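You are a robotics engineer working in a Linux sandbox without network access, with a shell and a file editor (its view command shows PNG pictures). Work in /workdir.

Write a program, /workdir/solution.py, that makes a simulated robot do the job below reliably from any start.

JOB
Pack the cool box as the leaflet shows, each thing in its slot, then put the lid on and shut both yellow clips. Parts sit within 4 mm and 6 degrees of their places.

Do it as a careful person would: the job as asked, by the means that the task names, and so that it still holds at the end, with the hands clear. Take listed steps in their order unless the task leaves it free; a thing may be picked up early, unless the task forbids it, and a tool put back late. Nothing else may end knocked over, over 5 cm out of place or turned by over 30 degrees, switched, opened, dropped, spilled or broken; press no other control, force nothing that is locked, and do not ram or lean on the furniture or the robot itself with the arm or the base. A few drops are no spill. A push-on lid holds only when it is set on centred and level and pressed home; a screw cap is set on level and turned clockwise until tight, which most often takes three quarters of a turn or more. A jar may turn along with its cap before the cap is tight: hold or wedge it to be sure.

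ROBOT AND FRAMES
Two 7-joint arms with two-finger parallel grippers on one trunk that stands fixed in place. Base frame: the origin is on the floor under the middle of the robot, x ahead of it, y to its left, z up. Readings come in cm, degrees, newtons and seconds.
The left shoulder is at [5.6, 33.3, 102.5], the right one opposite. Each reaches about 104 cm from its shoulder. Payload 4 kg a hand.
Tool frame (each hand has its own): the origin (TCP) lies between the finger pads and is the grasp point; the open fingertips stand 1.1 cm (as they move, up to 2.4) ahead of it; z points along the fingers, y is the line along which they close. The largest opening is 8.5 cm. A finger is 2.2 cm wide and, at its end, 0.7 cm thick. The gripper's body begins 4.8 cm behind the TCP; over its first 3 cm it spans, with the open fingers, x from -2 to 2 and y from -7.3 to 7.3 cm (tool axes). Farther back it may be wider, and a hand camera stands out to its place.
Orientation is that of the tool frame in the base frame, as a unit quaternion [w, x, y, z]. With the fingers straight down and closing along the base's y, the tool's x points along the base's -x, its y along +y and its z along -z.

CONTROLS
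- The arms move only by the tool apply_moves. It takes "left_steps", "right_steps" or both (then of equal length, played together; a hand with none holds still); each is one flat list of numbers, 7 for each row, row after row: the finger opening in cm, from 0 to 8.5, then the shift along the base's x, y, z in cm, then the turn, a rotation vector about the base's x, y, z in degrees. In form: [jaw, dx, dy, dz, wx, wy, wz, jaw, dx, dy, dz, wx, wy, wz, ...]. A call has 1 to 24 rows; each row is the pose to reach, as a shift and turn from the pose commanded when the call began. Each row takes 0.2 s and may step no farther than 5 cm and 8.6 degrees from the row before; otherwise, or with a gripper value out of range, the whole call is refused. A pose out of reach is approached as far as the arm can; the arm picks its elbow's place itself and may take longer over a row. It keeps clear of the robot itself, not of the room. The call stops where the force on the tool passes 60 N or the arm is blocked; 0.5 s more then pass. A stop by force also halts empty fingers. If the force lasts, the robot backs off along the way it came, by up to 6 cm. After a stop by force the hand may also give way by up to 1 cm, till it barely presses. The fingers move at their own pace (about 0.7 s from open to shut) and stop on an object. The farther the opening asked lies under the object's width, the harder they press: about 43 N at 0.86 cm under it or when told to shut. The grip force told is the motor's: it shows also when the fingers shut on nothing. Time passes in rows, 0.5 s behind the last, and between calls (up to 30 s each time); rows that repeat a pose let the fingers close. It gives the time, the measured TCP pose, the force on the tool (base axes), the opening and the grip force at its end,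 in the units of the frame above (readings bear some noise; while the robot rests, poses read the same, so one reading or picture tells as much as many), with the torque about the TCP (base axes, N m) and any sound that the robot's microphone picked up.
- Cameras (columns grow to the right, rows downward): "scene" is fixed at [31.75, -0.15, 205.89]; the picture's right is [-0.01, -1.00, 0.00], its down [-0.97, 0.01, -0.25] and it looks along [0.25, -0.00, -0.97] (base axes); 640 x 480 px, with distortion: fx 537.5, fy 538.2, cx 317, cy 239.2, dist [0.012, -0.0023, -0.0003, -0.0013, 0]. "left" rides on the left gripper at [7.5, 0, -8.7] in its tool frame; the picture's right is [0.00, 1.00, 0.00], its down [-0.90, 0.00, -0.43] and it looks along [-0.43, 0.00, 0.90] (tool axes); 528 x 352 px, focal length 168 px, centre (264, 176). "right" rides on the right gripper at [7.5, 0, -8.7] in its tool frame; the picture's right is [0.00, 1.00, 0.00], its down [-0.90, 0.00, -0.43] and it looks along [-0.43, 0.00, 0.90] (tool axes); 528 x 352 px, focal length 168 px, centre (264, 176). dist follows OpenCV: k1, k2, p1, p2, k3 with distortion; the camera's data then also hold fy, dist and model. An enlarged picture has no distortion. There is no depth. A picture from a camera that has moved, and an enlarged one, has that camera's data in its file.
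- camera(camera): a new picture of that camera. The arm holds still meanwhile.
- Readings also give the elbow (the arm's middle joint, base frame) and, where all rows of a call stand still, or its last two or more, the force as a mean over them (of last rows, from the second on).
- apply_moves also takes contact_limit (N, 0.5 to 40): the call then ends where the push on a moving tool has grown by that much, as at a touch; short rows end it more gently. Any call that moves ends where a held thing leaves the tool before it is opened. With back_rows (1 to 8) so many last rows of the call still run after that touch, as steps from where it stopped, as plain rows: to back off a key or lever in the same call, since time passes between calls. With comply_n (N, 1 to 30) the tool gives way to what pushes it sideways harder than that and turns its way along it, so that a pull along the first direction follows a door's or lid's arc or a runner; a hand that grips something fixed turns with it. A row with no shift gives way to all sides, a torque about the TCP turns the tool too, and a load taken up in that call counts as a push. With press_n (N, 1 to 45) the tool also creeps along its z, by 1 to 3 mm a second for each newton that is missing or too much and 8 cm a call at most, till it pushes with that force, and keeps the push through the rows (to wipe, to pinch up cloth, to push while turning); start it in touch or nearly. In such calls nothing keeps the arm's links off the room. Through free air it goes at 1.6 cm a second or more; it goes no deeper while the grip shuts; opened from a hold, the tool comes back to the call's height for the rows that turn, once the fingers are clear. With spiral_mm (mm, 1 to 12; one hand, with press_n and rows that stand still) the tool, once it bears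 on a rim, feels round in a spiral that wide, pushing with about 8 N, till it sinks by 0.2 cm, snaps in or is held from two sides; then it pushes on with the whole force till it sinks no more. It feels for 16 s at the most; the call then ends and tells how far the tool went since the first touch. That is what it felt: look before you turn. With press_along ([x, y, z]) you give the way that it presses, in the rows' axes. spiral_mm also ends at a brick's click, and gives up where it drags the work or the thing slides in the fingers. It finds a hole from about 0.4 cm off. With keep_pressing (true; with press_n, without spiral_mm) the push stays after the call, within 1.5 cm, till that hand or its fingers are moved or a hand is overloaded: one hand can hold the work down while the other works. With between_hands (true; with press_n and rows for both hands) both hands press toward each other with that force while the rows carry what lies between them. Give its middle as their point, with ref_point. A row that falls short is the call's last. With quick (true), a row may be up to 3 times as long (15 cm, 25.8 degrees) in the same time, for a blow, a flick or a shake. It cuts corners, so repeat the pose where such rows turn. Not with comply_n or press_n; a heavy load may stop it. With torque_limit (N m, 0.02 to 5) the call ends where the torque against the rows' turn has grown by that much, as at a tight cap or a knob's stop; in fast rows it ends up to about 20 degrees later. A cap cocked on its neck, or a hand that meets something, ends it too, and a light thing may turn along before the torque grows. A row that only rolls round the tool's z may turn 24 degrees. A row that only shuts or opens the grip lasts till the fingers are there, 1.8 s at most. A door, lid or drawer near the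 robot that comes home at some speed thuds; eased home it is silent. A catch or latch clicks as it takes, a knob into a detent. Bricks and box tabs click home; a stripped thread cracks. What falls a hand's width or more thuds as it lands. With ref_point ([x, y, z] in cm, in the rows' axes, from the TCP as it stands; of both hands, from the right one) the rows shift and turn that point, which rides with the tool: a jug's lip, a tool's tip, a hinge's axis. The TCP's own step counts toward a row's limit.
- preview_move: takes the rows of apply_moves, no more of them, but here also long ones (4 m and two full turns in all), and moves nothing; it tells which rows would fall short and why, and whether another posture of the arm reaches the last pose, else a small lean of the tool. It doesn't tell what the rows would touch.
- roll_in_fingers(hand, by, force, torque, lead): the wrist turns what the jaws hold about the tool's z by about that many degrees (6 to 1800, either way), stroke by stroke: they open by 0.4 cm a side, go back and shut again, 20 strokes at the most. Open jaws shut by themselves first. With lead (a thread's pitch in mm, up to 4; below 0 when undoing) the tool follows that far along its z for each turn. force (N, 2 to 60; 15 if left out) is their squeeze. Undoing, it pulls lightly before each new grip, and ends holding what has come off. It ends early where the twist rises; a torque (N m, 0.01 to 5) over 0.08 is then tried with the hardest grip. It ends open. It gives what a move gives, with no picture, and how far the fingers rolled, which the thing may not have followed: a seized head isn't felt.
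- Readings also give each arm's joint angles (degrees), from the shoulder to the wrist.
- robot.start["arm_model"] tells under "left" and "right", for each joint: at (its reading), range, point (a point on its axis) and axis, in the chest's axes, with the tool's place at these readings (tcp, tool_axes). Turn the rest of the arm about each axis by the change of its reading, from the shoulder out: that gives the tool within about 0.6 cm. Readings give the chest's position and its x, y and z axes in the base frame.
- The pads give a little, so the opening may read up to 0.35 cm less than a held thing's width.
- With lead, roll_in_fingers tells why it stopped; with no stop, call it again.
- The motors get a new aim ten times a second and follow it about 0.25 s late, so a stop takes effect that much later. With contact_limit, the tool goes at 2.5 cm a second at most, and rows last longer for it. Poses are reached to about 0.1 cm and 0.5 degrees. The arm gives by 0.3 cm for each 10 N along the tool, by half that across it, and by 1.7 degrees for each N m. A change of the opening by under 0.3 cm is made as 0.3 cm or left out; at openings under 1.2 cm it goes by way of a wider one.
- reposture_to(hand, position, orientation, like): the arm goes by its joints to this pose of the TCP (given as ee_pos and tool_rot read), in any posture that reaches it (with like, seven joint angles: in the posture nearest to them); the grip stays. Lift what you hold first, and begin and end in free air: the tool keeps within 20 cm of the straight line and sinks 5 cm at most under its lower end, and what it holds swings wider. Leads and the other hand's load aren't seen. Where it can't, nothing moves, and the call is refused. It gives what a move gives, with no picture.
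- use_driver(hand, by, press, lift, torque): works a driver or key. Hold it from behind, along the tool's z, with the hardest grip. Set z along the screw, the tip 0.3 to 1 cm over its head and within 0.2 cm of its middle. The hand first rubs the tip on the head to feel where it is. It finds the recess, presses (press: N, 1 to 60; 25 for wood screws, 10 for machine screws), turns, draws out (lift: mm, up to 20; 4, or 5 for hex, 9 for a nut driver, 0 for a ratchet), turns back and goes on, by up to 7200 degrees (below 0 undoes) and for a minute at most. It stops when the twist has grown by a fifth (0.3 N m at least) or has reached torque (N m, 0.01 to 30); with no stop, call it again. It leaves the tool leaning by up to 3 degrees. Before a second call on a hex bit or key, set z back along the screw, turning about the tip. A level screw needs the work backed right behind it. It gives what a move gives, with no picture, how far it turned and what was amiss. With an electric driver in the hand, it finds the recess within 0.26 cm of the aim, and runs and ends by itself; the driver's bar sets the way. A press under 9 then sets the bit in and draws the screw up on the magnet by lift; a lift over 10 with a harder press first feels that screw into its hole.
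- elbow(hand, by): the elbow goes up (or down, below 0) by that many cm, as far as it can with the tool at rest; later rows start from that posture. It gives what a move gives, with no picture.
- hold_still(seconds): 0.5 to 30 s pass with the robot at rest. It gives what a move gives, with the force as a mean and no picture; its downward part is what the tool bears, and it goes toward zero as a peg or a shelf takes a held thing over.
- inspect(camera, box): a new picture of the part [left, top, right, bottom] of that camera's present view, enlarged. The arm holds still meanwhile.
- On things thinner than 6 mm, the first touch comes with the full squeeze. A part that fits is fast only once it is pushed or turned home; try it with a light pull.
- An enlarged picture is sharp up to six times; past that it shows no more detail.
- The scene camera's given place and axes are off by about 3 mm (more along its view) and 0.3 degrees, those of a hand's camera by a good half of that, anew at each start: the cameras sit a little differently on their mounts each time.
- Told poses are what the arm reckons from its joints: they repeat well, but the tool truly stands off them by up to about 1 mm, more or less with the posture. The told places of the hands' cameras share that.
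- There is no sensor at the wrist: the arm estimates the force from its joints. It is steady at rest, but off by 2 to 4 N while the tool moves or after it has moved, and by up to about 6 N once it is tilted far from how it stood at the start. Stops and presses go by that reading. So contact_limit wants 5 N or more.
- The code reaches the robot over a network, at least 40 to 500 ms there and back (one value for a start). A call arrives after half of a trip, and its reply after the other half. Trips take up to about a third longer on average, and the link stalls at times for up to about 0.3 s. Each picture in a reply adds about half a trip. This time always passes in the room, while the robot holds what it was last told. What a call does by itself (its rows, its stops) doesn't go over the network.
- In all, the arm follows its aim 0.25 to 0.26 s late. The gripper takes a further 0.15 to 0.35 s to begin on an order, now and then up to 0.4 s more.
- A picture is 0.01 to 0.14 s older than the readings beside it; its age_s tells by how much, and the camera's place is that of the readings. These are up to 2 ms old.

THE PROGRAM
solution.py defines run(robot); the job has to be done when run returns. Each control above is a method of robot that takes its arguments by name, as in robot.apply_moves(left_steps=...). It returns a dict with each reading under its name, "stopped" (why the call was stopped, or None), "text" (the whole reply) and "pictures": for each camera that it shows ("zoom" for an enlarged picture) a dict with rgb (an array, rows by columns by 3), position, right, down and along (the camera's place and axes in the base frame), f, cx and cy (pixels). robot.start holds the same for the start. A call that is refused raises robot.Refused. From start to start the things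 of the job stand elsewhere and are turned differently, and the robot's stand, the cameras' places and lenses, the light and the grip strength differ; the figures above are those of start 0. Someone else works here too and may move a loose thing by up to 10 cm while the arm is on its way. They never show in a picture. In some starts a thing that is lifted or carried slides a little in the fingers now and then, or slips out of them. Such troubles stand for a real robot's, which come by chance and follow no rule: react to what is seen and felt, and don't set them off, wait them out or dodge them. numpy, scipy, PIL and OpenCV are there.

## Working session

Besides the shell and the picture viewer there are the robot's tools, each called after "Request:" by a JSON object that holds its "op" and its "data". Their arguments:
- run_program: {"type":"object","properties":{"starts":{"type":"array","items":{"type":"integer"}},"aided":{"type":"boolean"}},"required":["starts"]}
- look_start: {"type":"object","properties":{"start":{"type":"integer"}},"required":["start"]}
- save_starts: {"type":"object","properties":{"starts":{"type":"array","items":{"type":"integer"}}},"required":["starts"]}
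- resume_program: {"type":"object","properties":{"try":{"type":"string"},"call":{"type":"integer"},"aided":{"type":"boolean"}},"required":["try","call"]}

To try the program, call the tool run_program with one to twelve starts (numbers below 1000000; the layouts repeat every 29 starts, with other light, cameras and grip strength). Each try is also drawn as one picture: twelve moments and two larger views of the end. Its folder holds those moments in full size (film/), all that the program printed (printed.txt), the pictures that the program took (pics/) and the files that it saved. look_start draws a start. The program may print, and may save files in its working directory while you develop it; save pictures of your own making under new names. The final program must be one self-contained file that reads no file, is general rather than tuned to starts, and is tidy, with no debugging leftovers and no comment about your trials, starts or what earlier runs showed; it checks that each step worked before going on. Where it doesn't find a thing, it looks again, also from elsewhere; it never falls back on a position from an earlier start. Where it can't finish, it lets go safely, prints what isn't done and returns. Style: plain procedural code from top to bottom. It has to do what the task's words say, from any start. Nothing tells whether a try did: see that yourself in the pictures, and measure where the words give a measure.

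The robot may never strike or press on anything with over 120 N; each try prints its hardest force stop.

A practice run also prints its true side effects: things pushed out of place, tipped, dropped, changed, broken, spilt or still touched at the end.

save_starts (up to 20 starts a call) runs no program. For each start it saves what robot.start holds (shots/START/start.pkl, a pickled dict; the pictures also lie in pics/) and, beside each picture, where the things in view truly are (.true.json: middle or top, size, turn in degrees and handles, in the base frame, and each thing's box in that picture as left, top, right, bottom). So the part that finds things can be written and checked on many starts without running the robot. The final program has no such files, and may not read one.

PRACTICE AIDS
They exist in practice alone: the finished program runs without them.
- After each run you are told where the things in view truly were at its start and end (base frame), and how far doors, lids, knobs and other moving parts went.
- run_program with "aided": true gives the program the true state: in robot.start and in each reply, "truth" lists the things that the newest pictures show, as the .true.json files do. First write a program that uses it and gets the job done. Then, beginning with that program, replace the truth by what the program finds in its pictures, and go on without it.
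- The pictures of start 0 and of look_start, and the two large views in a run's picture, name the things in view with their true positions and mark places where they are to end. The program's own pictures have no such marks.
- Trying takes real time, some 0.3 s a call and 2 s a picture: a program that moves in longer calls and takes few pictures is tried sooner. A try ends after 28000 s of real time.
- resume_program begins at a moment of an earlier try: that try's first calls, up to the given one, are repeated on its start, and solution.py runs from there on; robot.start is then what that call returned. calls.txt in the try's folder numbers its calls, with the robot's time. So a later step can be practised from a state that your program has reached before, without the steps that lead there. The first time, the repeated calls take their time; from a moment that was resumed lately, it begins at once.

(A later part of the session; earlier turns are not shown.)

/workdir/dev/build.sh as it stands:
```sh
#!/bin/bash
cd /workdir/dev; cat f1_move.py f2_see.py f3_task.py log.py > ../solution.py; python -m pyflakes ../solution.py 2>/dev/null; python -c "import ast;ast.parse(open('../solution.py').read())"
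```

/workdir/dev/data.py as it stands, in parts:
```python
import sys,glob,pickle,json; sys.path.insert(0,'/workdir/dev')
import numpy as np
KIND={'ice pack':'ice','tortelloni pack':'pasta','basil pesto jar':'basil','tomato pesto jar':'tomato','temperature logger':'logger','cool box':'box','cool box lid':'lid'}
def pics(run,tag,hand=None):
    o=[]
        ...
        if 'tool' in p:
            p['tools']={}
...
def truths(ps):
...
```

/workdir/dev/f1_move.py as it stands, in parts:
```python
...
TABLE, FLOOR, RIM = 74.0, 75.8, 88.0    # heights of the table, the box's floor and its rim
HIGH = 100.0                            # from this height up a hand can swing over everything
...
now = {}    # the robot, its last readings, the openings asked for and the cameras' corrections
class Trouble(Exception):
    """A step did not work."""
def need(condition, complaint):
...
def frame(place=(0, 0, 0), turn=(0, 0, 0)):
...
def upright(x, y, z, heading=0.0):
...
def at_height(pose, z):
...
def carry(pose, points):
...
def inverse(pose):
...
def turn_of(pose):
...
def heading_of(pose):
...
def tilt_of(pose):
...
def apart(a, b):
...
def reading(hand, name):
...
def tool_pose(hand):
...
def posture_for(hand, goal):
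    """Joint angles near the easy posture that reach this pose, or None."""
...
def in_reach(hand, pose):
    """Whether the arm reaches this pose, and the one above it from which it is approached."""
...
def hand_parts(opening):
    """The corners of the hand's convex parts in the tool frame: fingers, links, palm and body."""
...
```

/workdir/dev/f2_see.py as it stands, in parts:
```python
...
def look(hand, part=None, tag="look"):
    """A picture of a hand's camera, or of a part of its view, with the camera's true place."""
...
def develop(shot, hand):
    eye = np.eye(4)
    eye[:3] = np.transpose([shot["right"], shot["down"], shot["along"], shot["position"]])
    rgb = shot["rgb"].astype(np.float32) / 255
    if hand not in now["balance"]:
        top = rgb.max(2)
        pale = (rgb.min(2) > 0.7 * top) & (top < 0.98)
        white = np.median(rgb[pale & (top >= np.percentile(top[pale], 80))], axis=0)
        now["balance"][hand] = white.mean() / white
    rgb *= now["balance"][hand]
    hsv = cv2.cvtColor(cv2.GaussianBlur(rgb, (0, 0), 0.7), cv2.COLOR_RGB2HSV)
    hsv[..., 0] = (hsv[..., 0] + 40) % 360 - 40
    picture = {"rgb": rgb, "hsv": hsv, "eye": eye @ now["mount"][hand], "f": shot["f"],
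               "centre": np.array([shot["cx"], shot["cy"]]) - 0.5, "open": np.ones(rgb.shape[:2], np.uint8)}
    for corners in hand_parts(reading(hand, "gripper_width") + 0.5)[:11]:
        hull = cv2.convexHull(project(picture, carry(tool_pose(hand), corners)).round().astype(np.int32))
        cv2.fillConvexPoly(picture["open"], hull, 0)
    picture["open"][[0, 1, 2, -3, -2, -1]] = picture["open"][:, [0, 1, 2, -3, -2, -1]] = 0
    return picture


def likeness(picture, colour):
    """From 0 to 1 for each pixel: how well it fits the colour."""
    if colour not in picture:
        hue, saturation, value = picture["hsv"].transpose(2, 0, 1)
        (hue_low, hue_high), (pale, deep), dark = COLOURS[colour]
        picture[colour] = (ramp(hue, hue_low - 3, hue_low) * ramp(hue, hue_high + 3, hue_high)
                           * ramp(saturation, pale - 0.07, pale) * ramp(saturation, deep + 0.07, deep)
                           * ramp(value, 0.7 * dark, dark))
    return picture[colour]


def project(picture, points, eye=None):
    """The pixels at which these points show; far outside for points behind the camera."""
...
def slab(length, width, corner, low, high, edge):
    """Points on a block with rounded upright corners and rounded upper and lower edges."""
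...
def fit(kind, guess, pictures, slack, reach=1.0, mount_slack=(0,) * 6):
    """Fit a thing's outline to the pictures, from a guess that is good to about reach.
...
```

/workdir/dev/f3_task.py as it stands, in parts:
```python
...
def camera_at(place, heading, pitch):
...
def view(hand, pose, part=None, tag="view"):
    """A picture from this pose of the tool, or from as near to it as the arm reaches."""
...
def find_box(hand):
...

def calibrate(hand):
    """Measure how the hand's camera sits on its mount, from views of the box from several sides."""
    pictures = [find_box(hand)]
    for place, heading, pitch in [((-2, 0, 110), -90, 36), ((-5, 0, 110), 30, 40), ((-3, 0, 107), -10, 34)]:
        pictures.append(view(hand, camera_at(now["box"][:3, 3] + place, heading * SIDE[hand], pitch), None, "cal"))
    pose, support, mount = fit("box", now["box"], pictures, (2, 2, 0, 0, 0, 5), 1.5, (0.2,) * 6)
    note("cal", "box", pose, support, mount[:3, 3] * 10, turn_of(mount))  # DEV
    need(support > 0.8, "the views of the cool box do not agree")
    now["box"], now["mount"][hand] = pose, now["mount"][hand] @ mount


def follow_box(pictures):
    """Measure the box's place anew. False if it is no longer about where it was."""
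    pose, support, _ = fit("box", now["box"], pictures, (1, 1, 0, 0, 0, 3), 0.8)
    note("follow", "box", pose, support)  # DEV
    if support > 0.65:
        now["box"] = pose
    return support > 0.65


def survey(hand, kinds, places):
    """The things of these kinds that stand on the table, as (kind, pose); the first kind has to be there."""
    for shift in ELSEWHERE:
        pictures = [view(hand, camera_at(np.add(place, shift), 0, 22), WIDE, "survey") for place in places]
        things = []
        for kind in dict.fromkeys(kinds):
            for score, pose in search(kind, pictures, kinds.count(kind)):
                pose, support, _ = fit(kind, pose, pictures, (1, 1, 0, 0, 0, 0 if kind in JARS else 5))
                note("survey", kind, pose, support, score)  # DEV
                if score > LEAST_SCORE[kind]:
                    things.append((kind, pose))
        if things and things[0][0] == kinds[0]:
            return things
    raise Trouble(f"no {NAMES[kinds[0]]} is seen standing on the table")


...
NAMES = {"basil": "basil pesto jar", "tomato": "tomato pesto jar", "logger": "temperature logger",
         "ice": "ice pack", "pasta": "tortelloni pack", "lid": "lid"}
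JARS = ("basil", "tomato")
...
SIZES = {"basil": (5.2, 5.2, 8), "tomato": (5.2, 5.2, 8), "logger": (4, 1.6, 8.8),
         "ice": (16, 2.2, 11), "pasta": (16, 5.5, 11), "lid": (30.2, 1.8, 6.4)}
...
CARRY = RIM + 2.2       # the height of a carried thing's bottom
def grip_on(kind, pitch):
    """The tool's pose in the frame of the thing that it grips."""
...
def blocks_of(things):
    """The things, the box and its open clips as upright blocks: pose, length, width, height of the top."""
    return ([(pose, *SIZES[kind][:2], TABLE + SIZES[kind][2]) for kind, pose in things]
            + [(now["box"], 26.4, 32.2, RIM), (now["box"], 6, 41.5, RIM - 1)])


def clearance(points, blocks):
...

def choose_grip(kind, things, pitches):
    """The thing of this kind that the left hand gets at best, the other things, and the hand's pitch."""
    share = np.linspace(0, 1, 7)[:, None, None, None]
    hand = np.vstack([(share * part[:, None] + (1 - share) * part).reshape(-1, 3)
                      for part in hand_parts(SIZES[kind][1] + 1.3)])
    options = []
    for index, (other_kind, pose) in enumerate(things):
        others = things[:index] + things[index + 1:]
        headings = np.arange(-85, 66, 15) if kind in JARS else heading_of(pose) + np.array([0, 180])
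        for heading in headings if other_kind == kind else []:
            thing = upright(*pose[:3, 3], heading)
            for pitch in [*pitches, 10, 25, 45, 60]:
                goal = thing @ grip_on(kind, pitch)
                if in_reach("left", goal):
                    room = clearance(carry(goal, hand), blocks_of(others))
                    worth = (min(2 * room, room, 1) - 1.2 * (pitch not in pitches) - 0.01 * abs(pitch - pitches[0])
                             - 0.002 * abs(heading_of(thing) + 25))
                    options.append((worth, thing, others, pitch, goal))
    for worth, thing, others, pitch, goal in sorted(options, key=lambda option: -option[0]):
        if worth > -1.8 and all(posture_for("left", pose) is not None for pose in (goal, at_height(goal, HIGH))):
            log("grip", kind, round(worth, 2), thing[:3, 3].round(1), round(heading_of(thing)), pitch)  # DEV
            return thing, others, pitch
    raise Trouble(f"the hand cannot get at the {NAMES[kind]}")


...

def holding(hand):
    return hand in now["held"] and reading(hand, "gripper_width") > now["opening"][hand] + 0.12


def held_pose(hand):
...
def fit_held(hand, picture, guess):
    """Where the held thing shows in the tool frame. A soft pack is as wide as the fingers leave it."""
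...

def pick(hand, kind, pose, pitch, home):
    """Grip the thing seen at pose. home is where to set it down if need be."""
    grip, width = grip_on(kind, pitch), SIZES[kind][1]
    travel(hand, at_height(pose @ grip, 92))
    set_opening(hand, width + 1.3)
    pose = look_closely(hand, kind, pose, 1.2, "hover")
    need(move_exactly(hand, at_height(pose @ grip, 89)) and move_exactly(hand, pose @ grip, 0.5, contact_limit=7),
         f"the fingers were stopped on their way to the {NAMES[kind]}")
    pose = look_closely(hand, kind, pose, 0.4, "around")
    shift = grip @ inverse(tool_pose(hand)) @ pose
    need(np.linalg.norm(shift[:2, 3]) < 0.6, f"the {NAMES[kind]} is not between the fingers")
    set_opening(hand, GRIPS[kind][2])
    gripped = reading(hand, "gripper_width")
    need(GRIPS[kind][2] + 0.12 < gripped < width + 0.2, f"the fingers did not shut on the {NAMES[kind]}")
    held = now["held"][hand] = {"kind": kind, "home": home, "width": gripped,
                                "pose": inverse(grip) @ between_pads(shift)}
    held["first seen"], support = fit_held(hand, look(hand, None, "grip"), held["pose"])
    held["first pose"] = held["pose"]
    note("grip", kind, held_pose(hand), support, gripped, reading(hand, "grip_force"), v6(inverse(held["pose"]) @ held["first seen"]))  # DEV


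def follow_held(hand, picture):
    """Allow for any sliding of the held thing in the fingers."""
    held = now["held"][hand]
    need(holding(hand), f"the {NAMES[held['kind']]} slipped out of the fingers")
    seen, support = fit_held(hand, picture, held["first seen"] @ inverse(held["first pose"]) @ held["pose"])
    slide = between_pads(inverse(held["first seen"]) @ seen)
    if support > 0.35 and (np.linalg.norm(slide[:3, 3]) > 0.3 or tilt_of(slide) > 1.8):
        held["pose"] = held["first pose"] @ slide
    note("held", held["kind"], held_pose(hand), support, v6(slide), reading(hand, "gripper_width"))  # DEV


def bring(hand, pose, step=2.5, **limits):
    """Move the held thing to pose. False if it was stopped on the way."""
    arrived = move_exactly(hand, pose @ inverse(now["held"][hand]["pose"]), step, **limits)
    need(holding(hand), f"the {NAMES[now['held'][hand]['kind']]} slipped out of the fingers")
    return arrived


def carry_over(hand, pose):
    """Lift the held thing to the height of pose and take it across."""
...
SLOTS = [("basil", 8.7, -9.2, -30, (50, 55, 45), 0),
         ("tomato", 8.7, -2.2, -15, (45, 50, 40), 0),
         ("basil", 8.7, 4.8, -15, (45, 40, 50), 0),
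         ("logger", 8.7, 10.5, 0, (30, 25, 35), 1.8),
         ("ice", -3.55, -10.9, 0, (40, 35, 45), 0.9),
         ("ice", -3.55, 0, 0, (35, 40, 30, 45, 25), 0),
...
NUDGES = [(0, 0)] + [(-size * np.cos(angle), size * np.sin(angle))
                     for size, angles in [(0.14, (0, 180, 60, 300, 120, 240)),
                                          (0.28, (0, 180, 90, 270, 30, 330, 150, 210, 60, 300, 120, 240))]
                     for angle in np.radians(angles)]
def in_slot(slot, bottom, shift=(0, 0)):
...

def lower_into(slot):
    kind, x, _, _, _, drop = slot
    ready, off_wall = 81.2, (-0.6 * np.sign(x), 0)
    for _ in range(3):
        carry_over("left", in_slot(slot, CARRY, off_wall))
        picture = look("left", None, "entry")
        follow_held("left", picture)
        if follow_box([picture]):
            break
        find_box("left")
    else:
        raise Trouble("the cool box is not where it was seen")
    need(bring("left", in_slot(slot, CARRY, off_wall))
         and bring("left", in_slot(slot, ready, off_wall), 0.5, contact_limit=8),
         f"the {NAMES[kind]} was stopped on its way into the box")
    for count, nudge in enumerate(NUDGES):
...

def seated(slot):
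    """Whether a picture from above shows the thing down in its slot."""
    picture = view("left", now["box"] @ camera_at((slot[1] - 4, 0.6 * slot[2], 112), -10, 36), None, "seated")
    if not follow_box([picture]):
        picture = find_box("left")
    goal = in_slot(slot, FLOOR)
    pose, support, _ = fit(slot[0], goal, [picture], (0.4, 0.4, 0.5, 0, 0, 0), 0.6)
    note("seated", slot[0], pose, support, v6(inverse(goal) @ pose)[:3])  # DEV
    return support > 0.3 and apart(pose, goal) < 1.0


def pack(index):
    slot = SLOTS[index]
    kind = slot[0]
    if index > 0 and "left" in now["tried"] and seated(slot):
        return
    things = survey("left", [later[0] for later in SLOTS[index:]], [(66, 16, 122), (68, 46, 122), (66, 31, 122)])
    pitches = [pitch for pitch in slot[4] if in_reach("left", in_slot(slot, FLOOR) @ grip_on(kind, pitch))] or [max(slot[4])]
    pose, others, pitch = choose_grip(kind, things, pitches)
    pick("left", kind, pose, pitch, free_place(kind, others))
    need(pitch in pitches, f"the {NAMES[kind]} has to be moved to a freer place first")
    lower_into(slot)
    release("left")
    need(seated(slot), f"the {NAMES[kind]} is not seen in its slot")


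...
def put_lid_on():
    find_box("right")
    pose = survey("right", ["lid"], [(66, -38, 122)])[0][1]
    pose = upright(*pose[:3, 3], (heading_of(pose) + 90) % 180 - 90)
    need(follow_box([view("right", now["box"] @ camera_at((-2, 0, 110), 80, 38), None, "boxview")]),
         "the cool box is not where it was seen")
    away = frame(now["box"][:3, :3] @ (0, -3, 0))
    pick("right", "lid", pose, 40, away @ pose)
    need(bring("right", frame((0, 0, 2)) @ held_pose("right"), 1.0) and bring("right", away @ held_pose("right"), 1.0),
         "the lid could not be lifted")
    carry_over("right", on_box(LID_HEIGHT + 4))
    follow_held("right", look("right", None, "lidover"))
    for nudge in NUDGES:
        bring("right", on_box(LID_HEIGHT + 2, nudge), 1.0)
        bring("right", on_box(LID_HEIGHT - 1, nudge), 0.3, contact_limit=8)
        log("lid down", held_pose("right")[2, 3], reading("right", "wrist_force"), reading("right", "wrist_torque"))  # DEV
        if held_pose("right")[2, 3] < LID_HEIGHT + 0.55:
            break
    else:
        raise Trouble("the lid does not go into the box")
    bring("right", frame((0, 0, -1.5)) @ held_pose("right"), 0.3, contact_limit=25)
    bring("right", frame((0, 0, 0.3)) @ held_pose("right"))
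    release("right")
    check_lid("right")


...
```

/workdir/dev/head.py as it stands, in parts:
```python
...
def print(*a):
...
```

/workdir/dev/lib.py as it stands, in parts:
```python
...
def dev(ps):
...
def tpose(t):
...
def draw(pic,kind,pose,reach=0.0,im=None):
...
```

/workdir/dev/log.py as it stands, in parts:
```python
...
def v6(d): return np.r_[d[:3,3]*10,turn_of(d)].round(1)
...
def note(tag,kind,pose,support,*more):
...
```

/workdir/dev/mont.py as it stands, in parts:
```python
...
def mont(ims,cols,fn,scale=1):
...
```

```bash
cd /workdir/dev; cat >> lib.py <<'E'
def load(run,n):
    f=glob.glob(f'/workdir/runs/{run}/{n:03d}_*.pkl')[0]; p=pickle.load(open(f,'rb')); p.setdefault('hand','left'); p['file']=f
    now.update(pickle.loads(pickle.dumps(p['now']))); return dev([p])[0]
E
cat > t1.py <<'E'
from lib import *
ims=[]
for n in(10,11,15,24):
    q=load('019_start0',n); im=draw(q,'box',now['box'],0.3)
    if n>10: im=draw(q,'basil',tool_pose('left')@now['held']['left']['first seen'],0.3,im)
    else: im=draw(q,'basil',tool_pose('left')@now['held']['left']['pose'],0.3,im)
    ims.append(cv2.resize(im,None,fx=1.5,fy=1.5))
mont(ims,2,'m1.png')
E
python t1.py
```

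```text
(no output)
```

View /workdir/dev/m1.png

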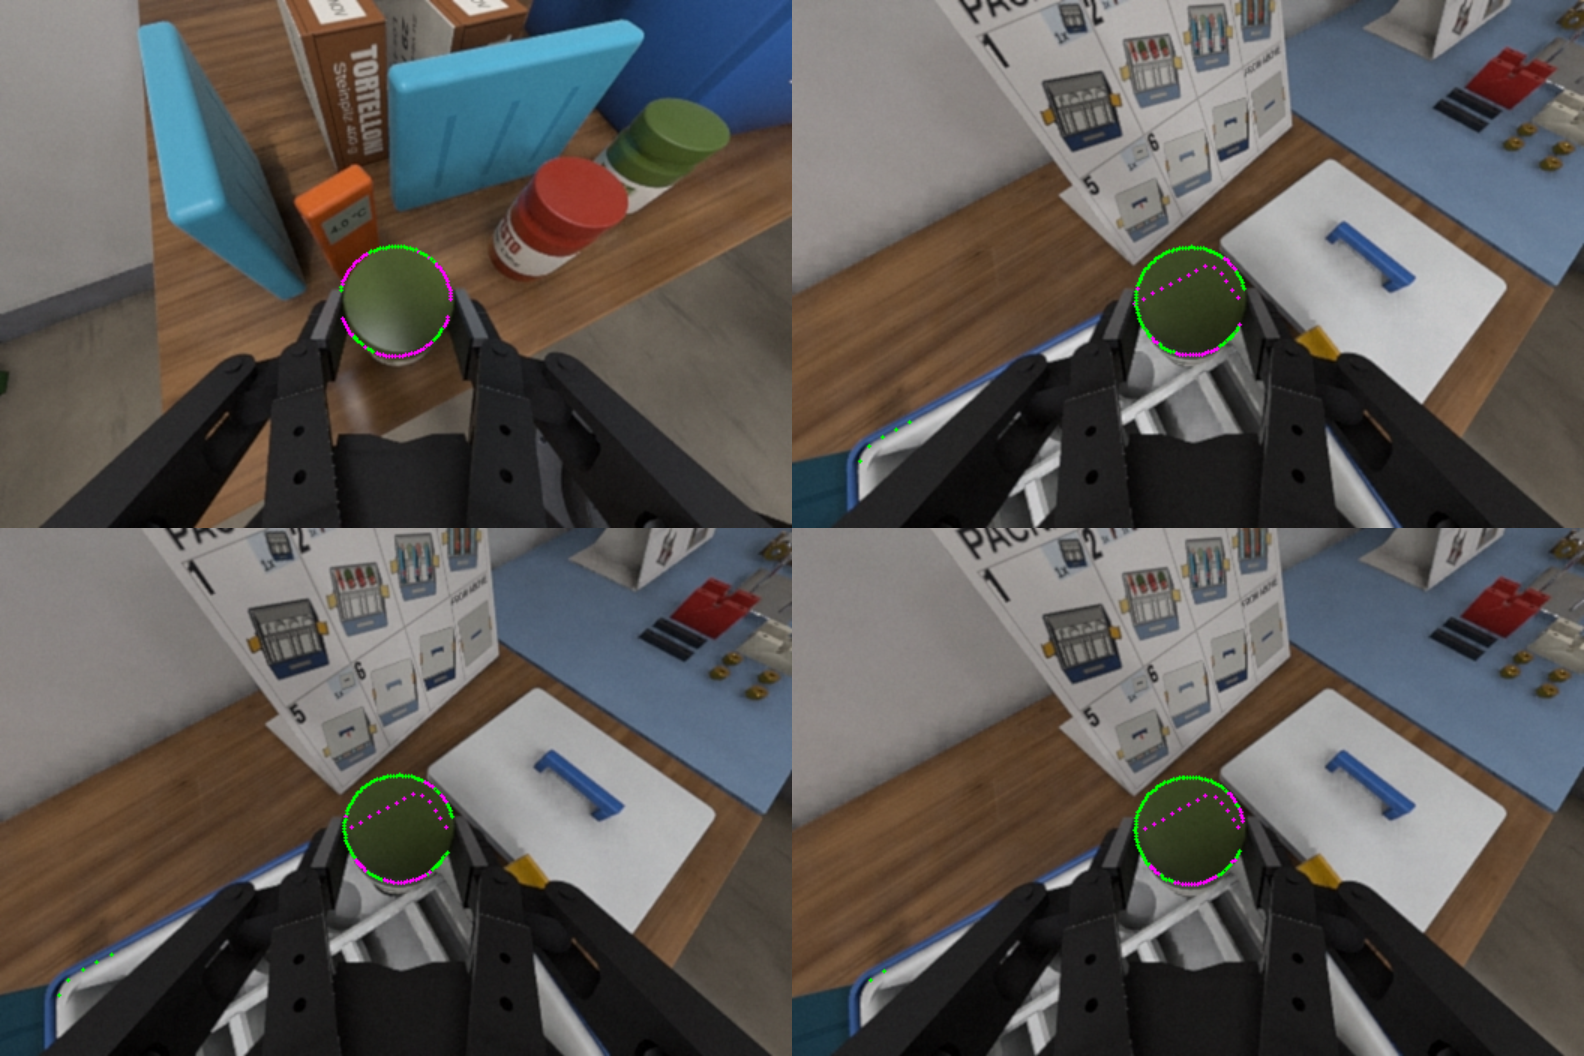

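```bash
cd /workdir/dev; python - <<'E'
s=open('f2_see.py').read()
s=s.replace('''        hull = cv2.convexHull(project(picture, carry(tool_pose(hand), corners)).round().astype(np.int32))
        cv2.fillConvexPoly(picture["open"], hull, 0)
''','''        picture = hidden_by(picture, carry(tool_pose(hand), corners))
''')
s=s.replace('''def likeness(''','''def hidden_by(picture, corners):
    """The picture without what lies behind the convex body with these corners."""
    hull = cv2.convexHull(project(picture, corners).round().astype(np.int32))
    return dict(picture, open=cv2.fillConvexPoly(picture["open"].copy(), hull, 0))


def likeness(''')
open('f2_see.py','w').write(s)
s=open('f3_task.py').read()
a=s.index('def calibrate'); b=s.index('def survey')
s=s[:a]+'''def calibrate(hand):
    """Measure the height and the lean of the hand's camera on its mount, by the box's rim."""
    find_box(hand)
    picture = view(hand, now["box"] @ camera_at((-2, 0, 108), 0, 32), None, "cal")
    pose, support, mount = fit("box", now["box"], [picture], (2, 2, 0, 0, 0, 5), 0.8, (0, 0, 0.15, 0.12, 0.12, 0))
    note("cal", "box", pose, support, mount[:3, 3] * 10, turn_of(mount))  # DEV
    need(support > 0.8, "the rim of the cool box is not seen well")
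    now["box"], now["mount"][hand] = pose, now["mount"][hand] @ mount


def follow_box(picture):
    """Measure the box's place anew. False if it is no longer about where it was."""
    pose, support, _ = fit("box", now["box"], [picture], (1, 1, 0, 0, 0, 3), 0.8)
    note("follow", "box", pose, support)  # DEV
    if support > 0.65:
        now["box"] = pose
    return support > 0.65


'''+s[b:]
a=s.index('def choose_grip'); b=s.index('def holding')
s=s[:a]+'''def room(kind, pose, pitch, others):
    """How far the left hand stays from the others when it grips a thing at pose."""
    goal = pose @ grip_on(kind, pitch)
    if not in_reach("left", goal):
        return -9
    corners = np.array(hand_parts(SIZES[kind][1] + 1.3))
    points = np.linspace(corners[:, None], corners[:, :, None], 7)[:4].reshape(-1, 3)
    return clearance(carry(goal, points), blocks_of(others))


def choose_grip(kind, things, pitches):
    """The thing of this kind that the left hand gets at best, the hand's pitch, and the other things."""
    options = []
    for index, (other_kind, pose) in enumerate(things):
        others = things[:index] + things[index + 1:]
        headings = np.arange(-85, 66, 15) if kind in JARS else heading_of(pose) + np.array([0, 180])
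        for heading in headings if other_kind == kind else []:
            thing = upright(*pose[:3, 3], heading)
            for pitch in [*pitches, 10, 25, 45, 60]:
                gap = room(kind, thing, pitch, others)
                worth = (min(2 * gap, gap, 1) - 1.2 * (pitch not in pitches) - 0.01 * abs(pitch - pitches[0])
                         - 0.002 * abs(heading_of(thing) + 25))
                options.append((worth, thing, pitch, others))
    for worth, thing, pitch, others in sorted(options, key=lambda option: -option[0]):
        goal = thing @ grip_on(kind, pitch)
        if worth > -1.8 and all(posture_for("left", pose) is not None for pose in (goal, at_height(goal, HIGH))):
            log("grip", kind, round(worth, 2), thing[:3, 3].round(1), round(heading_of(thing)), pitch)  # DEV
            return thing, pitch, others
    raise Trouble(f"the hand cannot get at the {NAMES[kind]}")


def free_place(kind, origin, pitches, others):
    """A place on the table, near origin, where the hand has room to grip the thing at these pitches."""
    length, width, _ = SIZES[kind]
    foot = [(x, y, 0) for x in np.linspace(-length, length, 13) / 2 for y in np.linspace(-width, width, 5) / 2]
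    places = [upright(x, y, origin[2, 3], heading) for x in range(54, 82, 2) for y in range(20, 50, 2) for heading in (0, -90)]
    places = [place for place in places if clearance(carry(place, foot), blocks_of(others)) > 2
              and carry(place, foot)[:, 0].min() > 51.5 and carry(place, foot)[:, 1].max() < 51.5]
    return max([origin] + places, key=lambda place: min(1, *(room(kind, place, pitch, others) for pitch in pitches))
               - 0.01 * apart(place, origin))


'''+s[b:]
s=s.replace('''    shift = grip @ inverse(tool_pose(hand)) @ pose
    need(np.linalg.norm(shift[:2, 3]) < 0.6,''','''    shift = grip @ inverse(tool_pose(hand)) @ pose
    need(np.linalg.norm(shift[:2, 3]) < 0.6,''')
a=s.index('    held = now["held"][hand] = {'); b=s.index('def bring')
s=s[:a]+'''    held = now["held"][hand] = {"kind": kind, "home": home, "width": gripped,
                                "pose": inverse(grip) @ in_plane(shift)}
    held["first seen"], support = fit_held(hand, look(hand, None, "grip"), held["pose"])
    held["pose"] = held["first pose"] = held["pose"] @ frame((0, (inverse(held["pose"]) @ held["first seen"])[1, 3], 0))
    note("grip", kind, held_pose(hand), support, gripped, reading(hand, "grip_force"), v6(inverse(held["pose"]) @ held["first seen"]), v6(grip @ held["pose"]))  # DEV


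def follow_held(hand, picture):
    """Allow for any sliding of the held thing in the fingers."""
    held = now["held"][hand]
    need(holding(hand), f"the {NAMES[held['kind']]} slipped out of the fingers")
    seen, support = fit_held(hand, picture, held["first seen"] @ inverse(held["first pose"]) @ held["pose"])
    slide = in_plane(inverse(held["first seen"]) @ seen)
    if support > 0.35 and (slide[2, 3] < -0.28 or tilt_of(slide) > 1.8):
        held["pose"] = held["first pose"] @ slide
    note("held", held["kind"], held_pose(hand), support, v6(slide), reading(hand, "gripper_width"))  # DEV


'''+s[b:]
s=s.replace('''def holding(hand):''','''def in_plane(shift):
    """The part of a thing's shift that the pads allow."""
    return frame(shift[:3, 3] * (1, 0, 1), turn_of(shift) * (0, 1, 0))


def holding(hand):''')
a=s.index('def lower_into'); b=s.index('def seated')
s=s[:a]+'''def aim_at(slot):
    """Hold the thing where the camera sees both it and the box's rim, and measure both."""
    kind, x, y = slot[:3]
    for _ in range(3):
        carry_over("left", in_slot(slot, CARRY, (-4 - x, -y / 2)))
        picture = look("left", None, "entry")
        follow_held("left", picture)
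        if follow_box(hidden_by(picture, carry(held_pose("left"), slab(*SIZES[kind][:2], 0, -6, 6, 0)))):
            return
        find_box("left")
    raise Trouble("the cool box is not where it was seen")


def lower_into(slot):
    kind, x, _, _, _, drop = slot
    ready, off_wall = 81.2, (-0.6 * np.sign(x), 0)
    for nudges in (NUDGES[:7], NUDGES):
        aim_at(slot)
        need(bring("left", in_slot(slot, CARRY, off_wall))
             and bring("left", in_slot(slot, ready, off_wall), 0.5, contact_limit=8),
             f"the {NAMES[kind]} was stopped on its way into the box")
        follow_held("left", look("left", None, "low"))
        for nudge in nudges:
            bring("left", in_slot(slot, ready, nudge))
            bring("left", in_slot(slot, FLOOR + drop - 0.2, nudge), 0.5, contact_limit=8)
            log("down", np.round(nudge, 2), (inverse(in_slot(slot, FLOOR)) @ held_pose("left"))[:3, 3].round(2), reading("left", "wrist_force"), reading("left", "wrist_torque"))  # DEV
            if nudge != (0, 0): look("left", None, "jam"); note("jam", kind, held_pose("left"), 0)  # DEV
            if held_pose("left")[2, 3] < in_slot(slot, FLOOR + drop + 0.7)[2, 3]:
                if nudge != (0, 0): print("nudges", kind, len(nudges), nudges.index(nudge))  # DEV
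                return
            bring("left", at_height(held_pose("left"), in_slot(slot, ready)[2, 3]))
        bring("left", in_slot(slot, ready, off_wall))
    raise Trouble(f"the {NAMES[kind]} does not go into its slot")


'''+s[b:]
s=s.replace('follow_box([picture])','follow_box(picture)')
s=s.replace('''    pose, others, pitch = choose_grip(kind, things, pitches)
    pick("left", kind, pose, pitch, free_place(kind, others))''','''    pose, pitch, others = choose_grip(kind, things, pitches)
    pick("left", kind, pose, pitch, pose if pitch in pitches else free_place(kind, pose, (pitch, pitches[0]), others))''')
s=s.replace('''follow_box([view("right", now["box"] @ camera_at((-2, 0, 110), 80, 38), None, "boxview")])''','''follow_box(view("right", now["box"] @ camera_at((0, -4, 110), 90, 40), None, "boxview"))''')
s=s.replace('''    find_box("right")
    pose = survey''','''    if "right" in now["tried"]:
        find_box("right")
    pose = survey''')
open('f3_task.py','w').write(s)
E
./build.sh; cat > t_plan2.py <<'E'
from lib import *
log=lambda *a:print('  ',*a)
d=pickle.load(open('/workdir/shots/3/start.pkl','rb'))
class R: start=d
now['robot']=R
for k in range(15):
    fs=glob.glob(f'/workdir/shots/{k}/pics/*.true.json')
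    T=truths([{'truth':json.load(open(f))['things']} for f in fs])
    now['box']=[tpose(t) for t in T if t['kind']=='box'][0]
    things=[(t['kind'],tpose(t)) for t in T if t['kind'] not in('box','lid')]; o=''; t0=time.time()
    for slot in SLOTS:
        pitches = [pitch for pitch in slot[4] if in_reach("left", in_slot(slot, FLOOR) @ grip_on(slot[0], pitch))]
        log=lambda *a:None
        try:
            pose,pitch,things=choose_grip(slot[0],things,pitches or [max(slot[4])]); o+=f" {slot[0][:3]} {room(slot[0],pose,pitch,things):.1f}/{heading_of(pose):.0f}/{pitch}{'' if pitch in pitches else '!!'}"
        except Trouble as e: o+=f' {slot[0]} FAIL'
    print(k,o,round(time.time()-t0,1))
E
python t_plan2.py
```

```text
Traceback (most recent call last):
  File "/workdir/dev/t_plan2.py", line 15, in <module>
    pose,pitch,things=choose_grip(slot[0],things,pitches or [max(slot[4])]); o+=f" {slot[0][:3]} {room(slot[0],pose,pitch,things):.1f}/{heading_of(pose):.0f}/{pitch}{'' if pitch in pitches else '!!'}"
                      ~~~~~~~~~~~^^^^^^^^^^^^^^^^^^^^^^^^^^^^^^^^^^^^^^^^^^
  File "<string>", line 130, in choose_grip
NameError: name 'log' is not defined
```

```bash
cd /workdir/dev; cat >> lib.py <<'E'
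def log(*a): pass
def note(*a): pass
def v6(d): return np.r_[d[:3,3]*10,turn_of(d)].round(1)
E
python t_plan2.py
```

```text
0  bas 2.3/-25/50 tom 3.3/-25/45 bas 2.4/-25/45 log 1.0/105/30 ice 3.8/3/40 ice 1.0/-16/35 ice 0.4/-95/35 pas 1.0/-2/30 pas 14.7/-3/35 1.1
1  bas 2.6/-25/50 tom 3.4/-40/45 bas 2.0/-25/45 log 2.1/-89/30 ice 1.5/13/40 ice 1.1/-93/35 ice 0.1/-8/25 pas 1.6/1/35 pas 4.5/6/35 1.0
2  bas 2.0/-25/50 tom 1.5/-55/45 bas 4.1/-40/45 log 1.0/76/25 ice 2.5/-2/40 ice 1.6/-90/35 ice 0.3/-3/35 pas 1.0/3/35 pas 10.7/5/35 1.0
3  bas 3.2/-25/50 tom 2.1/-40/45 bas 5.4/-40/45 log 2.7/-93/30 ice 5.9/-34/40 ice 1.5/-83/35 ice 0.2/0/35 pas 1.1/1/35 pas 9.1/9/35 1.0
4  bas 2.2/-25/50 tom 3.1/-40/45 bas 1.3/-40/45 log 2.4/-97/30 ice 2.2/-16/40 ice 1.6/5/35 ice 1.6/-83/35 pas 0.9/-2/30 pas 15.1/3/35 1.1
5  bas 1.3/-40/50 tom 1.8/-25/45 bas 5.7/-40/45 log 0.3/-91/30 ice 4.2/1/40 ice 0.7/-4/30 ice 0.7/-89/35 pas 0.4/0/35 pas 5.5/-1/35 1.0
6  bas 3.9/-25/50 tom 1.9/-25/45 bas 4.8/-40/45 log 2.9/-70/30 ice 0.7/2/45 ice 0.9/-5/40 ice 0.9/-85/35 pas 1.0/7/30 pas 3.6/-3/35 1.0
7  bas 3.6/-25/50 tom 3.8/-40/45 bas 2.0/-25/45 log 1.7/-91/30 ice 1.4/5/35 ice 2.4/-91/35 ice 0.5/6/30 pas 1.3/2/35 pas 4.5/9/35 1.0
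8  bas 3.9/-25/50 tom 1.3/-25/45 bas 4.2/-40/45 log 0.1/-68/30 ice 7.3/-32/40 ice 0.9/-15/25 ice 0.2/-92/35 pas 3.2/-2/35 pas 13.8/10/35 1.0
9  bas 2.9/-25/50 tom 4.7/-40/45 bas 3.5/-25/45 log 1.0/-90/30 ice 1.4/-11/40 ice 1.2/-8/35 ice 0.7/-82/35 pas 1.0/1/35 pas 13.3/1/35 1.0
10  bas 1.5/-25/50 tom 2.6/-25/45 bas 3.3/-25/45 log 0.7/-86/30 ice 4.0/-2/40 ice 1.0/-89/35 ice 1.1/-7/25 pas 0.8/6/30 pas 12.5/3/35 1.0
11  bas 1.1/-25/50 tom 4.1/-25/45 bas 2.0/-25/45 log 2.2/-89/30 ice 4.5/-21/40 ice 1.4/-9/35 ice 1.5/-100/35 pas 0.6/3/35 pas 6.7/-6/35 1.0
12  bas 4.2/-25/50 tom 3.0/-40/45 bas 3.2/-40/45 log 0.5/-91/35 ice 1.2/4/35 ice 1.6/-90/35 ice FAIL pas 1.0/-1/35 pas 8.6/4/35 1.0
13  bas 0.8/-55/45 tom 3.2/20/45 bas 0.2/5/45 log 0.9/-71/35 ice 2.5/3/40 ice 1.1/-1/35 ice 2.4/-86/35 pas 1.0/-4/30 pas 4.9/1/35 1.0
14  bas 3.7/-25/50 tom 1.3/-40/45 bas 5.1/-40/45 log 2.0/-86/30 ice 2.9/-21/40 ice 1.4/-89/35 ice 0.5/-1/30 pas 0.8/0/35 pas 5.2/8/35 1.0
```

```bash
cd /workdir/dev; sed -i 's/\[(now\["box"\], 26.4, 32.2, RIM), (now\["box"\], 6, 41.5, RIM - 1)\]/[(now["box"], 26.4, 30.2, RIM), (now["box"], 7, 41, 86.2)]/' f3_task.py; cat > t2.py <<'E'
from lib import *
d=pickle.load(open('/workdir/shots/3/start.pkl','rb'))
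class R: start=d
now['robot']=R
for k in(12,):
    fs=glob.glob(f'/workdir/shots/{k}/pics/*.true.json')
    T=truths([{'truth':json.load(open(f))['things']} for f in fs])
    now['box']=[tpose(t) for t in T if t['kind']=='box'][0]
    things=[(t['kind'],tpose(t)) for t in T if t['kind'] in('ice','pasta')]
    for i,(kk,p) in enumerate(things):
        print(kk,p[:3,3],heading_of(p),[[round(float(room(kk,p,pi,[o])),1) for pi in(10,25,35,45,60)] for o in things if o[1] is not p],[round(float(room(kk,p,pi,[])),1) for pi in(10,25,35,45,60)])
E
python t2.py; python -c "
import cv2
im=cv2.imread('/workdir/shots/12/pics/000_scene.png'); cv2.imwrite('m1.png',cv2.resize(im[90:330,60:420],None,fx=3,fy=3))"
```

```text
ice [75.6 20.8 79.5] -1.0 [[-0.5, -1.0, -1.2, -1.4, -1.8], [-0.5, -1.0, -1.2, -1.4, -1.8], [-0.5, -1.0, -1.2, -1.4, -1.8], [-0.5, -1.0, -1.2, -1.4, -1.8]] [-0.5, -1.0, -1.2, -1.4, -1.8]
ice [75.8 45.3 79.5] 4.0 [[16.4, 16.2, 16.0, 15.9, 15.8], [7.7, 5.4, 5.0, 4.2, 2.8], [7.5, 7.0, 6.9, 6.7, 6.6], [1.5, 1.5, 1.2, 0.6, -0.3]] [19.2, 18.9, 18.8, 18.6, 18.5]
ice [62.2 29.2 79.5] 89.99999999999999 [[4.7, 3.3, 2.9, 1.3, 0.2], [5.9, 4.2, 2.9, 1.3, 0.2], [2.6, 2.2, 1.8, 1.3, 0.2], [3.2, 3.6, 2.9, 1.3, 0.2]] [5.9, 4.2, 2.9, 1.3, 0.2]
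pasta [76.7 28.3 79.5] -1.0 [[1.7, 1.4, 1.0, 0.5, -0.1], [2.7, 2.6, 2.5, 2.4, 2.3], [2.7, 2.6, 2.5, 1.8, -0.4], [1.9, 1.5, 1.1, 0.5, -0.1]] [2.7, 2.6, 2.5, 2.4, 2.3]
pasta [74.2 37.9 79.5] 4.0 [[9.0, 8.8, 8.6, 8.5, 8.4], [1.5, 1.2, 0.9, 0.4, -0.4], [6.4, 4.5, 2.7, 0.8, -1.1], [1.9, 1.4, 1.0, 0.5, -0.2]] [11.8, 11.5, 11.3, 11.2, 11.1]
```

View /workdir/dev/m1.png

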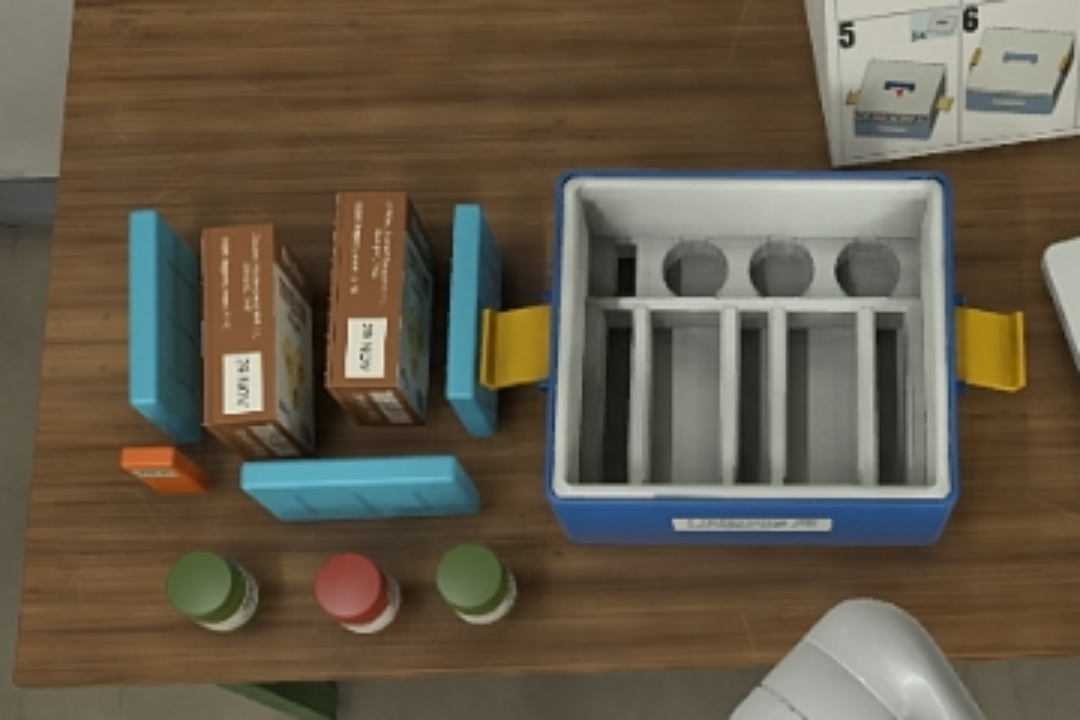

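```bash
cd /workdir/dev; python - <<'E'
s=open('f3_task.py').read()
s=s.replace('''[(now["box"], 26.4, 30.2, RIM), (now["box"], 7, 41, 86.2)]''','''[(now["box"], *block) for block in [(26.4, 30.2, RIM), (7, 35, 86.2), (6, 41.4, 84.9)]]''')
a=s.index('def room'); b=s.index('def in_plane')
s=s[:a]+'''def room(kind, goal, others):
    """How far the left hand, opened for this kind of thing, stays from the others at goal."""
    if not in_reach("left", goal):
        return -9
    corners = np.array(hand_parts(SIZES[kind][1] + 1.3))
    points = np.linspace(corners[:, None], corners[:, :, None], 7)[:4].reshape(-1, 3)
    return clearance(carry(goal, points), blocks_of(others))


def choose_grip(kind, things, grips):
    """The thing of this kind that the left hand gets at best, which of the (cost, grip) to use, and the other things."""
    options = []
    for index, (other_kind, pose) in enumerate(things):
        others = things[:index] + things[index + 1:]
        headings = np.arange(-85, 66, 15) if kind in JARS else heading_of(pose) + np.array([0, 180])
        for heading in headings if other_kind == kind else []:
            thing = upright(*pose[:3, 3], heading)
            for cost, grip in grips:
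                gap = room(kind, thing @ grip, others)
                if gap > -0.4:
                    cost_here = cost + 0.002 * abs(heading_of(thing) + 25) - min(4 * gap, gap, 1)
                    options.append((cost_here, thing, (cost, grip), others))
    for cost_here, thing, (cost, grip), others in sorted(options, key=lambda option: option[0]):
        if all(posture_for("left", pose) is not None for pose in (thing @ grip, at_height(thing @ grip, HIGH))):
            log("grip", kind, round(cost_here, 2), round(cost, 2), thing[:3, 3].round(1), round(heading_of(thing)), round(180 - tilt_of(grip)))  # DEV
            return thing, cost, grip, others
    raise Trouble(f"the hand cannot get at the {NAMES[kind]}")


def free_place(kind, origin, grips, others):
    """A place on the table, near origin, where the hand has room for these grips on the thing."""
    length, width, _ = SIZES[kind]
    foot = [(x, y, 0) for x in np.linspace(-length, length, 13) / 2 for y in np.linspace(-width, width, 5) / 2]
    places = [upright(x, y, origin[2, 3], heading) for x in range(54, 82, 2) for y in range(20, 50, 2) for heading in (0, -90)]
    places = [place for place in places if clearance(carry(place, foot), blocks_of(others)) > 2
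              and carry(place, foot)[:, 0].min() > 51.5 and carry(place, foot)[:, 1].max() < 51.5]
    return max([origin] + places, key=lambda place: min(1, *(room(kind, place @ grip, others) for grip in grips))
               - 0.01 * apart(place, origin))


'''+s[b:]
s=s.replace('''def pick(hand, kind, pose, pitch, home):''','''def pick(hand, kind, pose, grip, home):''').replace('''    grip, width = grip_on(kind, pitch), SIZES[kind][1]
''','''    width = SIZES[kind][1]
''').replace('pick("right", "lid", pose, 40,','pick("right", "lid", pose, grip_on("lid", 40),')
s=s.replace('''def aim_at(''','''def grips_for(slot):
    """Grips on the slot's thing, as (cost, grip). From a cost of 1 on, a grip only serves to move it aside."""
    kind, pitches = slot[0], slot[4]
    grips = []
    for pitch in {*pitches, 10, 25, 45, 60}:
        for shift in (0, 1.5, 3, -2) if SIZES[kind][0] > 10 else (0,):
            grip = frame((shift, 0, 0)) @ grip_on(kind, pitch)
            fits = pitch in pitches and 0 <= shift < 2 and in_reach("left", in_slot(slot, FLOOR) @ grip)
            grips.append((1.2 * (not fits) + 0.01 * abs(pitch - pitches[0]) + 0.25 * abs(shift), grip))
    return sorted(grips, key=lambda entry: entry[0])


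def aim_at(''')
a=s.index('    pitches = [pitch for pitch in slot[4]'); b=s.index('    lower_into(slot)\n    release')
s=s[:a]+'''    grips = grips_for(slot)
    pose, cost, grip, others = choose_grip(kind, things, grips)
    pick("left", kind, pose, grip, pose if cost < 1 else free_place(kind, pose, (grip, grips[0][1]), others))
    need(cost < 1, f"the {NAMES[kind]} has to be moved to a freer place first")
'''+s[b:]
open('f3_task.py','w').write(s)
s=open('f1_move.py').read()
s=s.replace('< 71.8','< 72.3')
open('f1_move.py','w').write(s)
s=open('t_plan2.py').read()
a=s.index('        pitches ='); b=s.index('        except')
s=s[:a]+'''        try:
            pose,cost,grip,things=choose_grip(slot[0],things,grips_for(slot)); o+=f" {slot[0][:3]} {room(slot[0],pose@grip,things):.1f}/{heading_of(pose):.0f}/{cost:.2f}"
'''+s[b:]
open('t_plan2.py','w').write(s)
E
python t_plan2.py; ./build.sh
```

```text
0  bas 2.3/-25/0.00 tom 3.3/-25/0.00 bas 2.4/-25/0.00 log 1.0/105/0.00 ice 3.8/3/0.00 ice 1.0/-16/0.00 ice 0.4/-95/0.00 pas 1.0/-2/0.05 pas 14.8/-3/0.00 1.2
1  bas 2.6/-25/0.00 tom 3.4/-40/0.00 bas 2.2/-25/0.00 log 2.1/-89/0.00 ice 1.5/13/0.00 ice 1.0/-8/0.00 ice 1.8/-93/0.00 pas 1.6/1/0.00 pas 4.8/6/0.00 1.2
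2  bas 2.0/-25/0.00 tom 1.5/-55/0.00 bas 4.7/-40/0.00 log 1.0/76/0.05 ice 2.5/-2/0.00 ice 1.6/-90/0.00 ice 0.3/-3/0.00 pas 1.0/3/0.00 pas 10.8/5/0.00 1.1
3  bas 3.2/-25/0.00 tom 2.1/-40/0.00 bas 5.4/-40/0.00 log 2.7/-93/0.00 ice 5.9/-34/0.00 ice 1.5/-83/0.00 ice 0.2/0/0.00 pas 1.1/1/0.00 pas 9.1/9/0.00 1.2
4  bas 2.2/-25/0.00 tom 3.1/-40/0.00 bas 1.8/-25/0.00 log 2.4/-97/0.00 ice 2.2/-16/0.00 ice 2.2/5/0.00 ice 1.6/-83/0.00 pas 0.9/-2/0.05 pas 15.2/3/0.00 1.3
5  bas 1.3/-40/0.00 tom 1.8/-25/0.00 bas 5.7/-40/0.00 log 0.3/-91/0.00 ice 4.2/1/0.00 ice 0.7/-4/0.05 ice 0.7/-89/0.00 pas 0.4/0/0.00 pas 5.6/-1/0.00 1.3
6  bas 3.9/-25/0.00 tom 1.9/-25/0.00 bas 4.8/-40/0.00 log 2.9/-70/0.00 ice 1.0/-5/0.00 ice 1.2/2/0.00 ice 0.9/-85/0.00 pas 1.0/7/0.05 pas 4.7/-3/0.00 1.2
7  bas 3.6/-25/0.00 tom 3.8/-40/0.00 bas 2.1/-25/0.00 log 1.7/-91/0.00 ice 1.8/5/0.00 ice 2.4/-91/0.00 ice 0.5/6/0.05 pas 1.3/2/0.00 pas 4.9/9/0.00 1.2
8  bas 3.9/-25/0.00 tom 1.3/-25/0.00 bas 4.2/-40/0.00 log 0.1/-68/0.00 ice 7.3/-32/0.00 ice 1.2/-15/0.00 ice 0.9/-92/0.47 pas 3.2/-2/0.00 pas 14.5/10/0.00 1.3
9  bas 2.9/-25/0.00 tom 4.7/-40/0.00 bas 3.4/-25/0.00 log 1.0/-90/0.00 ice 1.4/-11/0.00 ice 1.2/-8/0.00 ice 0.7/-82/0.00 pas 1.0/1/0.00 pas 13.3/1/0.00 1.3
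10  bas 1.5/-25/0.00 tom 2.6/-25/0.00 bas 3.3/-25/0.00 log 1.1/-86/0.05 ice 1.1/-7/0.00 ice 4.0/-2/0.00 ice 1.0/-89/0.00 pas 0.8/6/0.05 pas 12.6/3/0.00 1.3
11  bas 1.1/-25/0.00 tom 4.1/-25/0.00 bas 2.7/-25/0.00 log 2.2/-89/0.00 ice 4.5/-21/0.00 ice 2.1/-9/0.00 ice 1.5/-100/0.00 pas 0.6/3/0.00 pas 6.7/-6/0.00 1.2
12  bas 4.2/-25/0.00 tom 3.0/-40/0.00 bas 3.2/-40/0.00 log 0.5/-91/0.05 ice 1.2/4/0.05 ice 1.6/-90/0.00 ice 0.8/-1/0.47 pas 1.1/-1/0.00 pas 11.1/4/0.00 1.2
13  bas 0.9/-10/0.05 tom 3.2/20/0.00 bas 0.2/5/0.00 log 0.9/-71/0.05 ice 2.5/3/0.00 ice 1.1/-1/0.00 ice 2.4/-86/0.00 pas 1.0/-4/0.05 pas 5.1/1/0.00 1.3
14  bas 3.7/-25/0.00 tom 1.3/-40/0.00 bas 5.1/-40/0.00 log 2.0/-86/0.00 ice 2.9/-21/0.00 ice 1.4/-89/0.00 ice 0.5/-1/0.05 pas 0.8/0/0.00 pas 5.4/8/0.00 1.2
```

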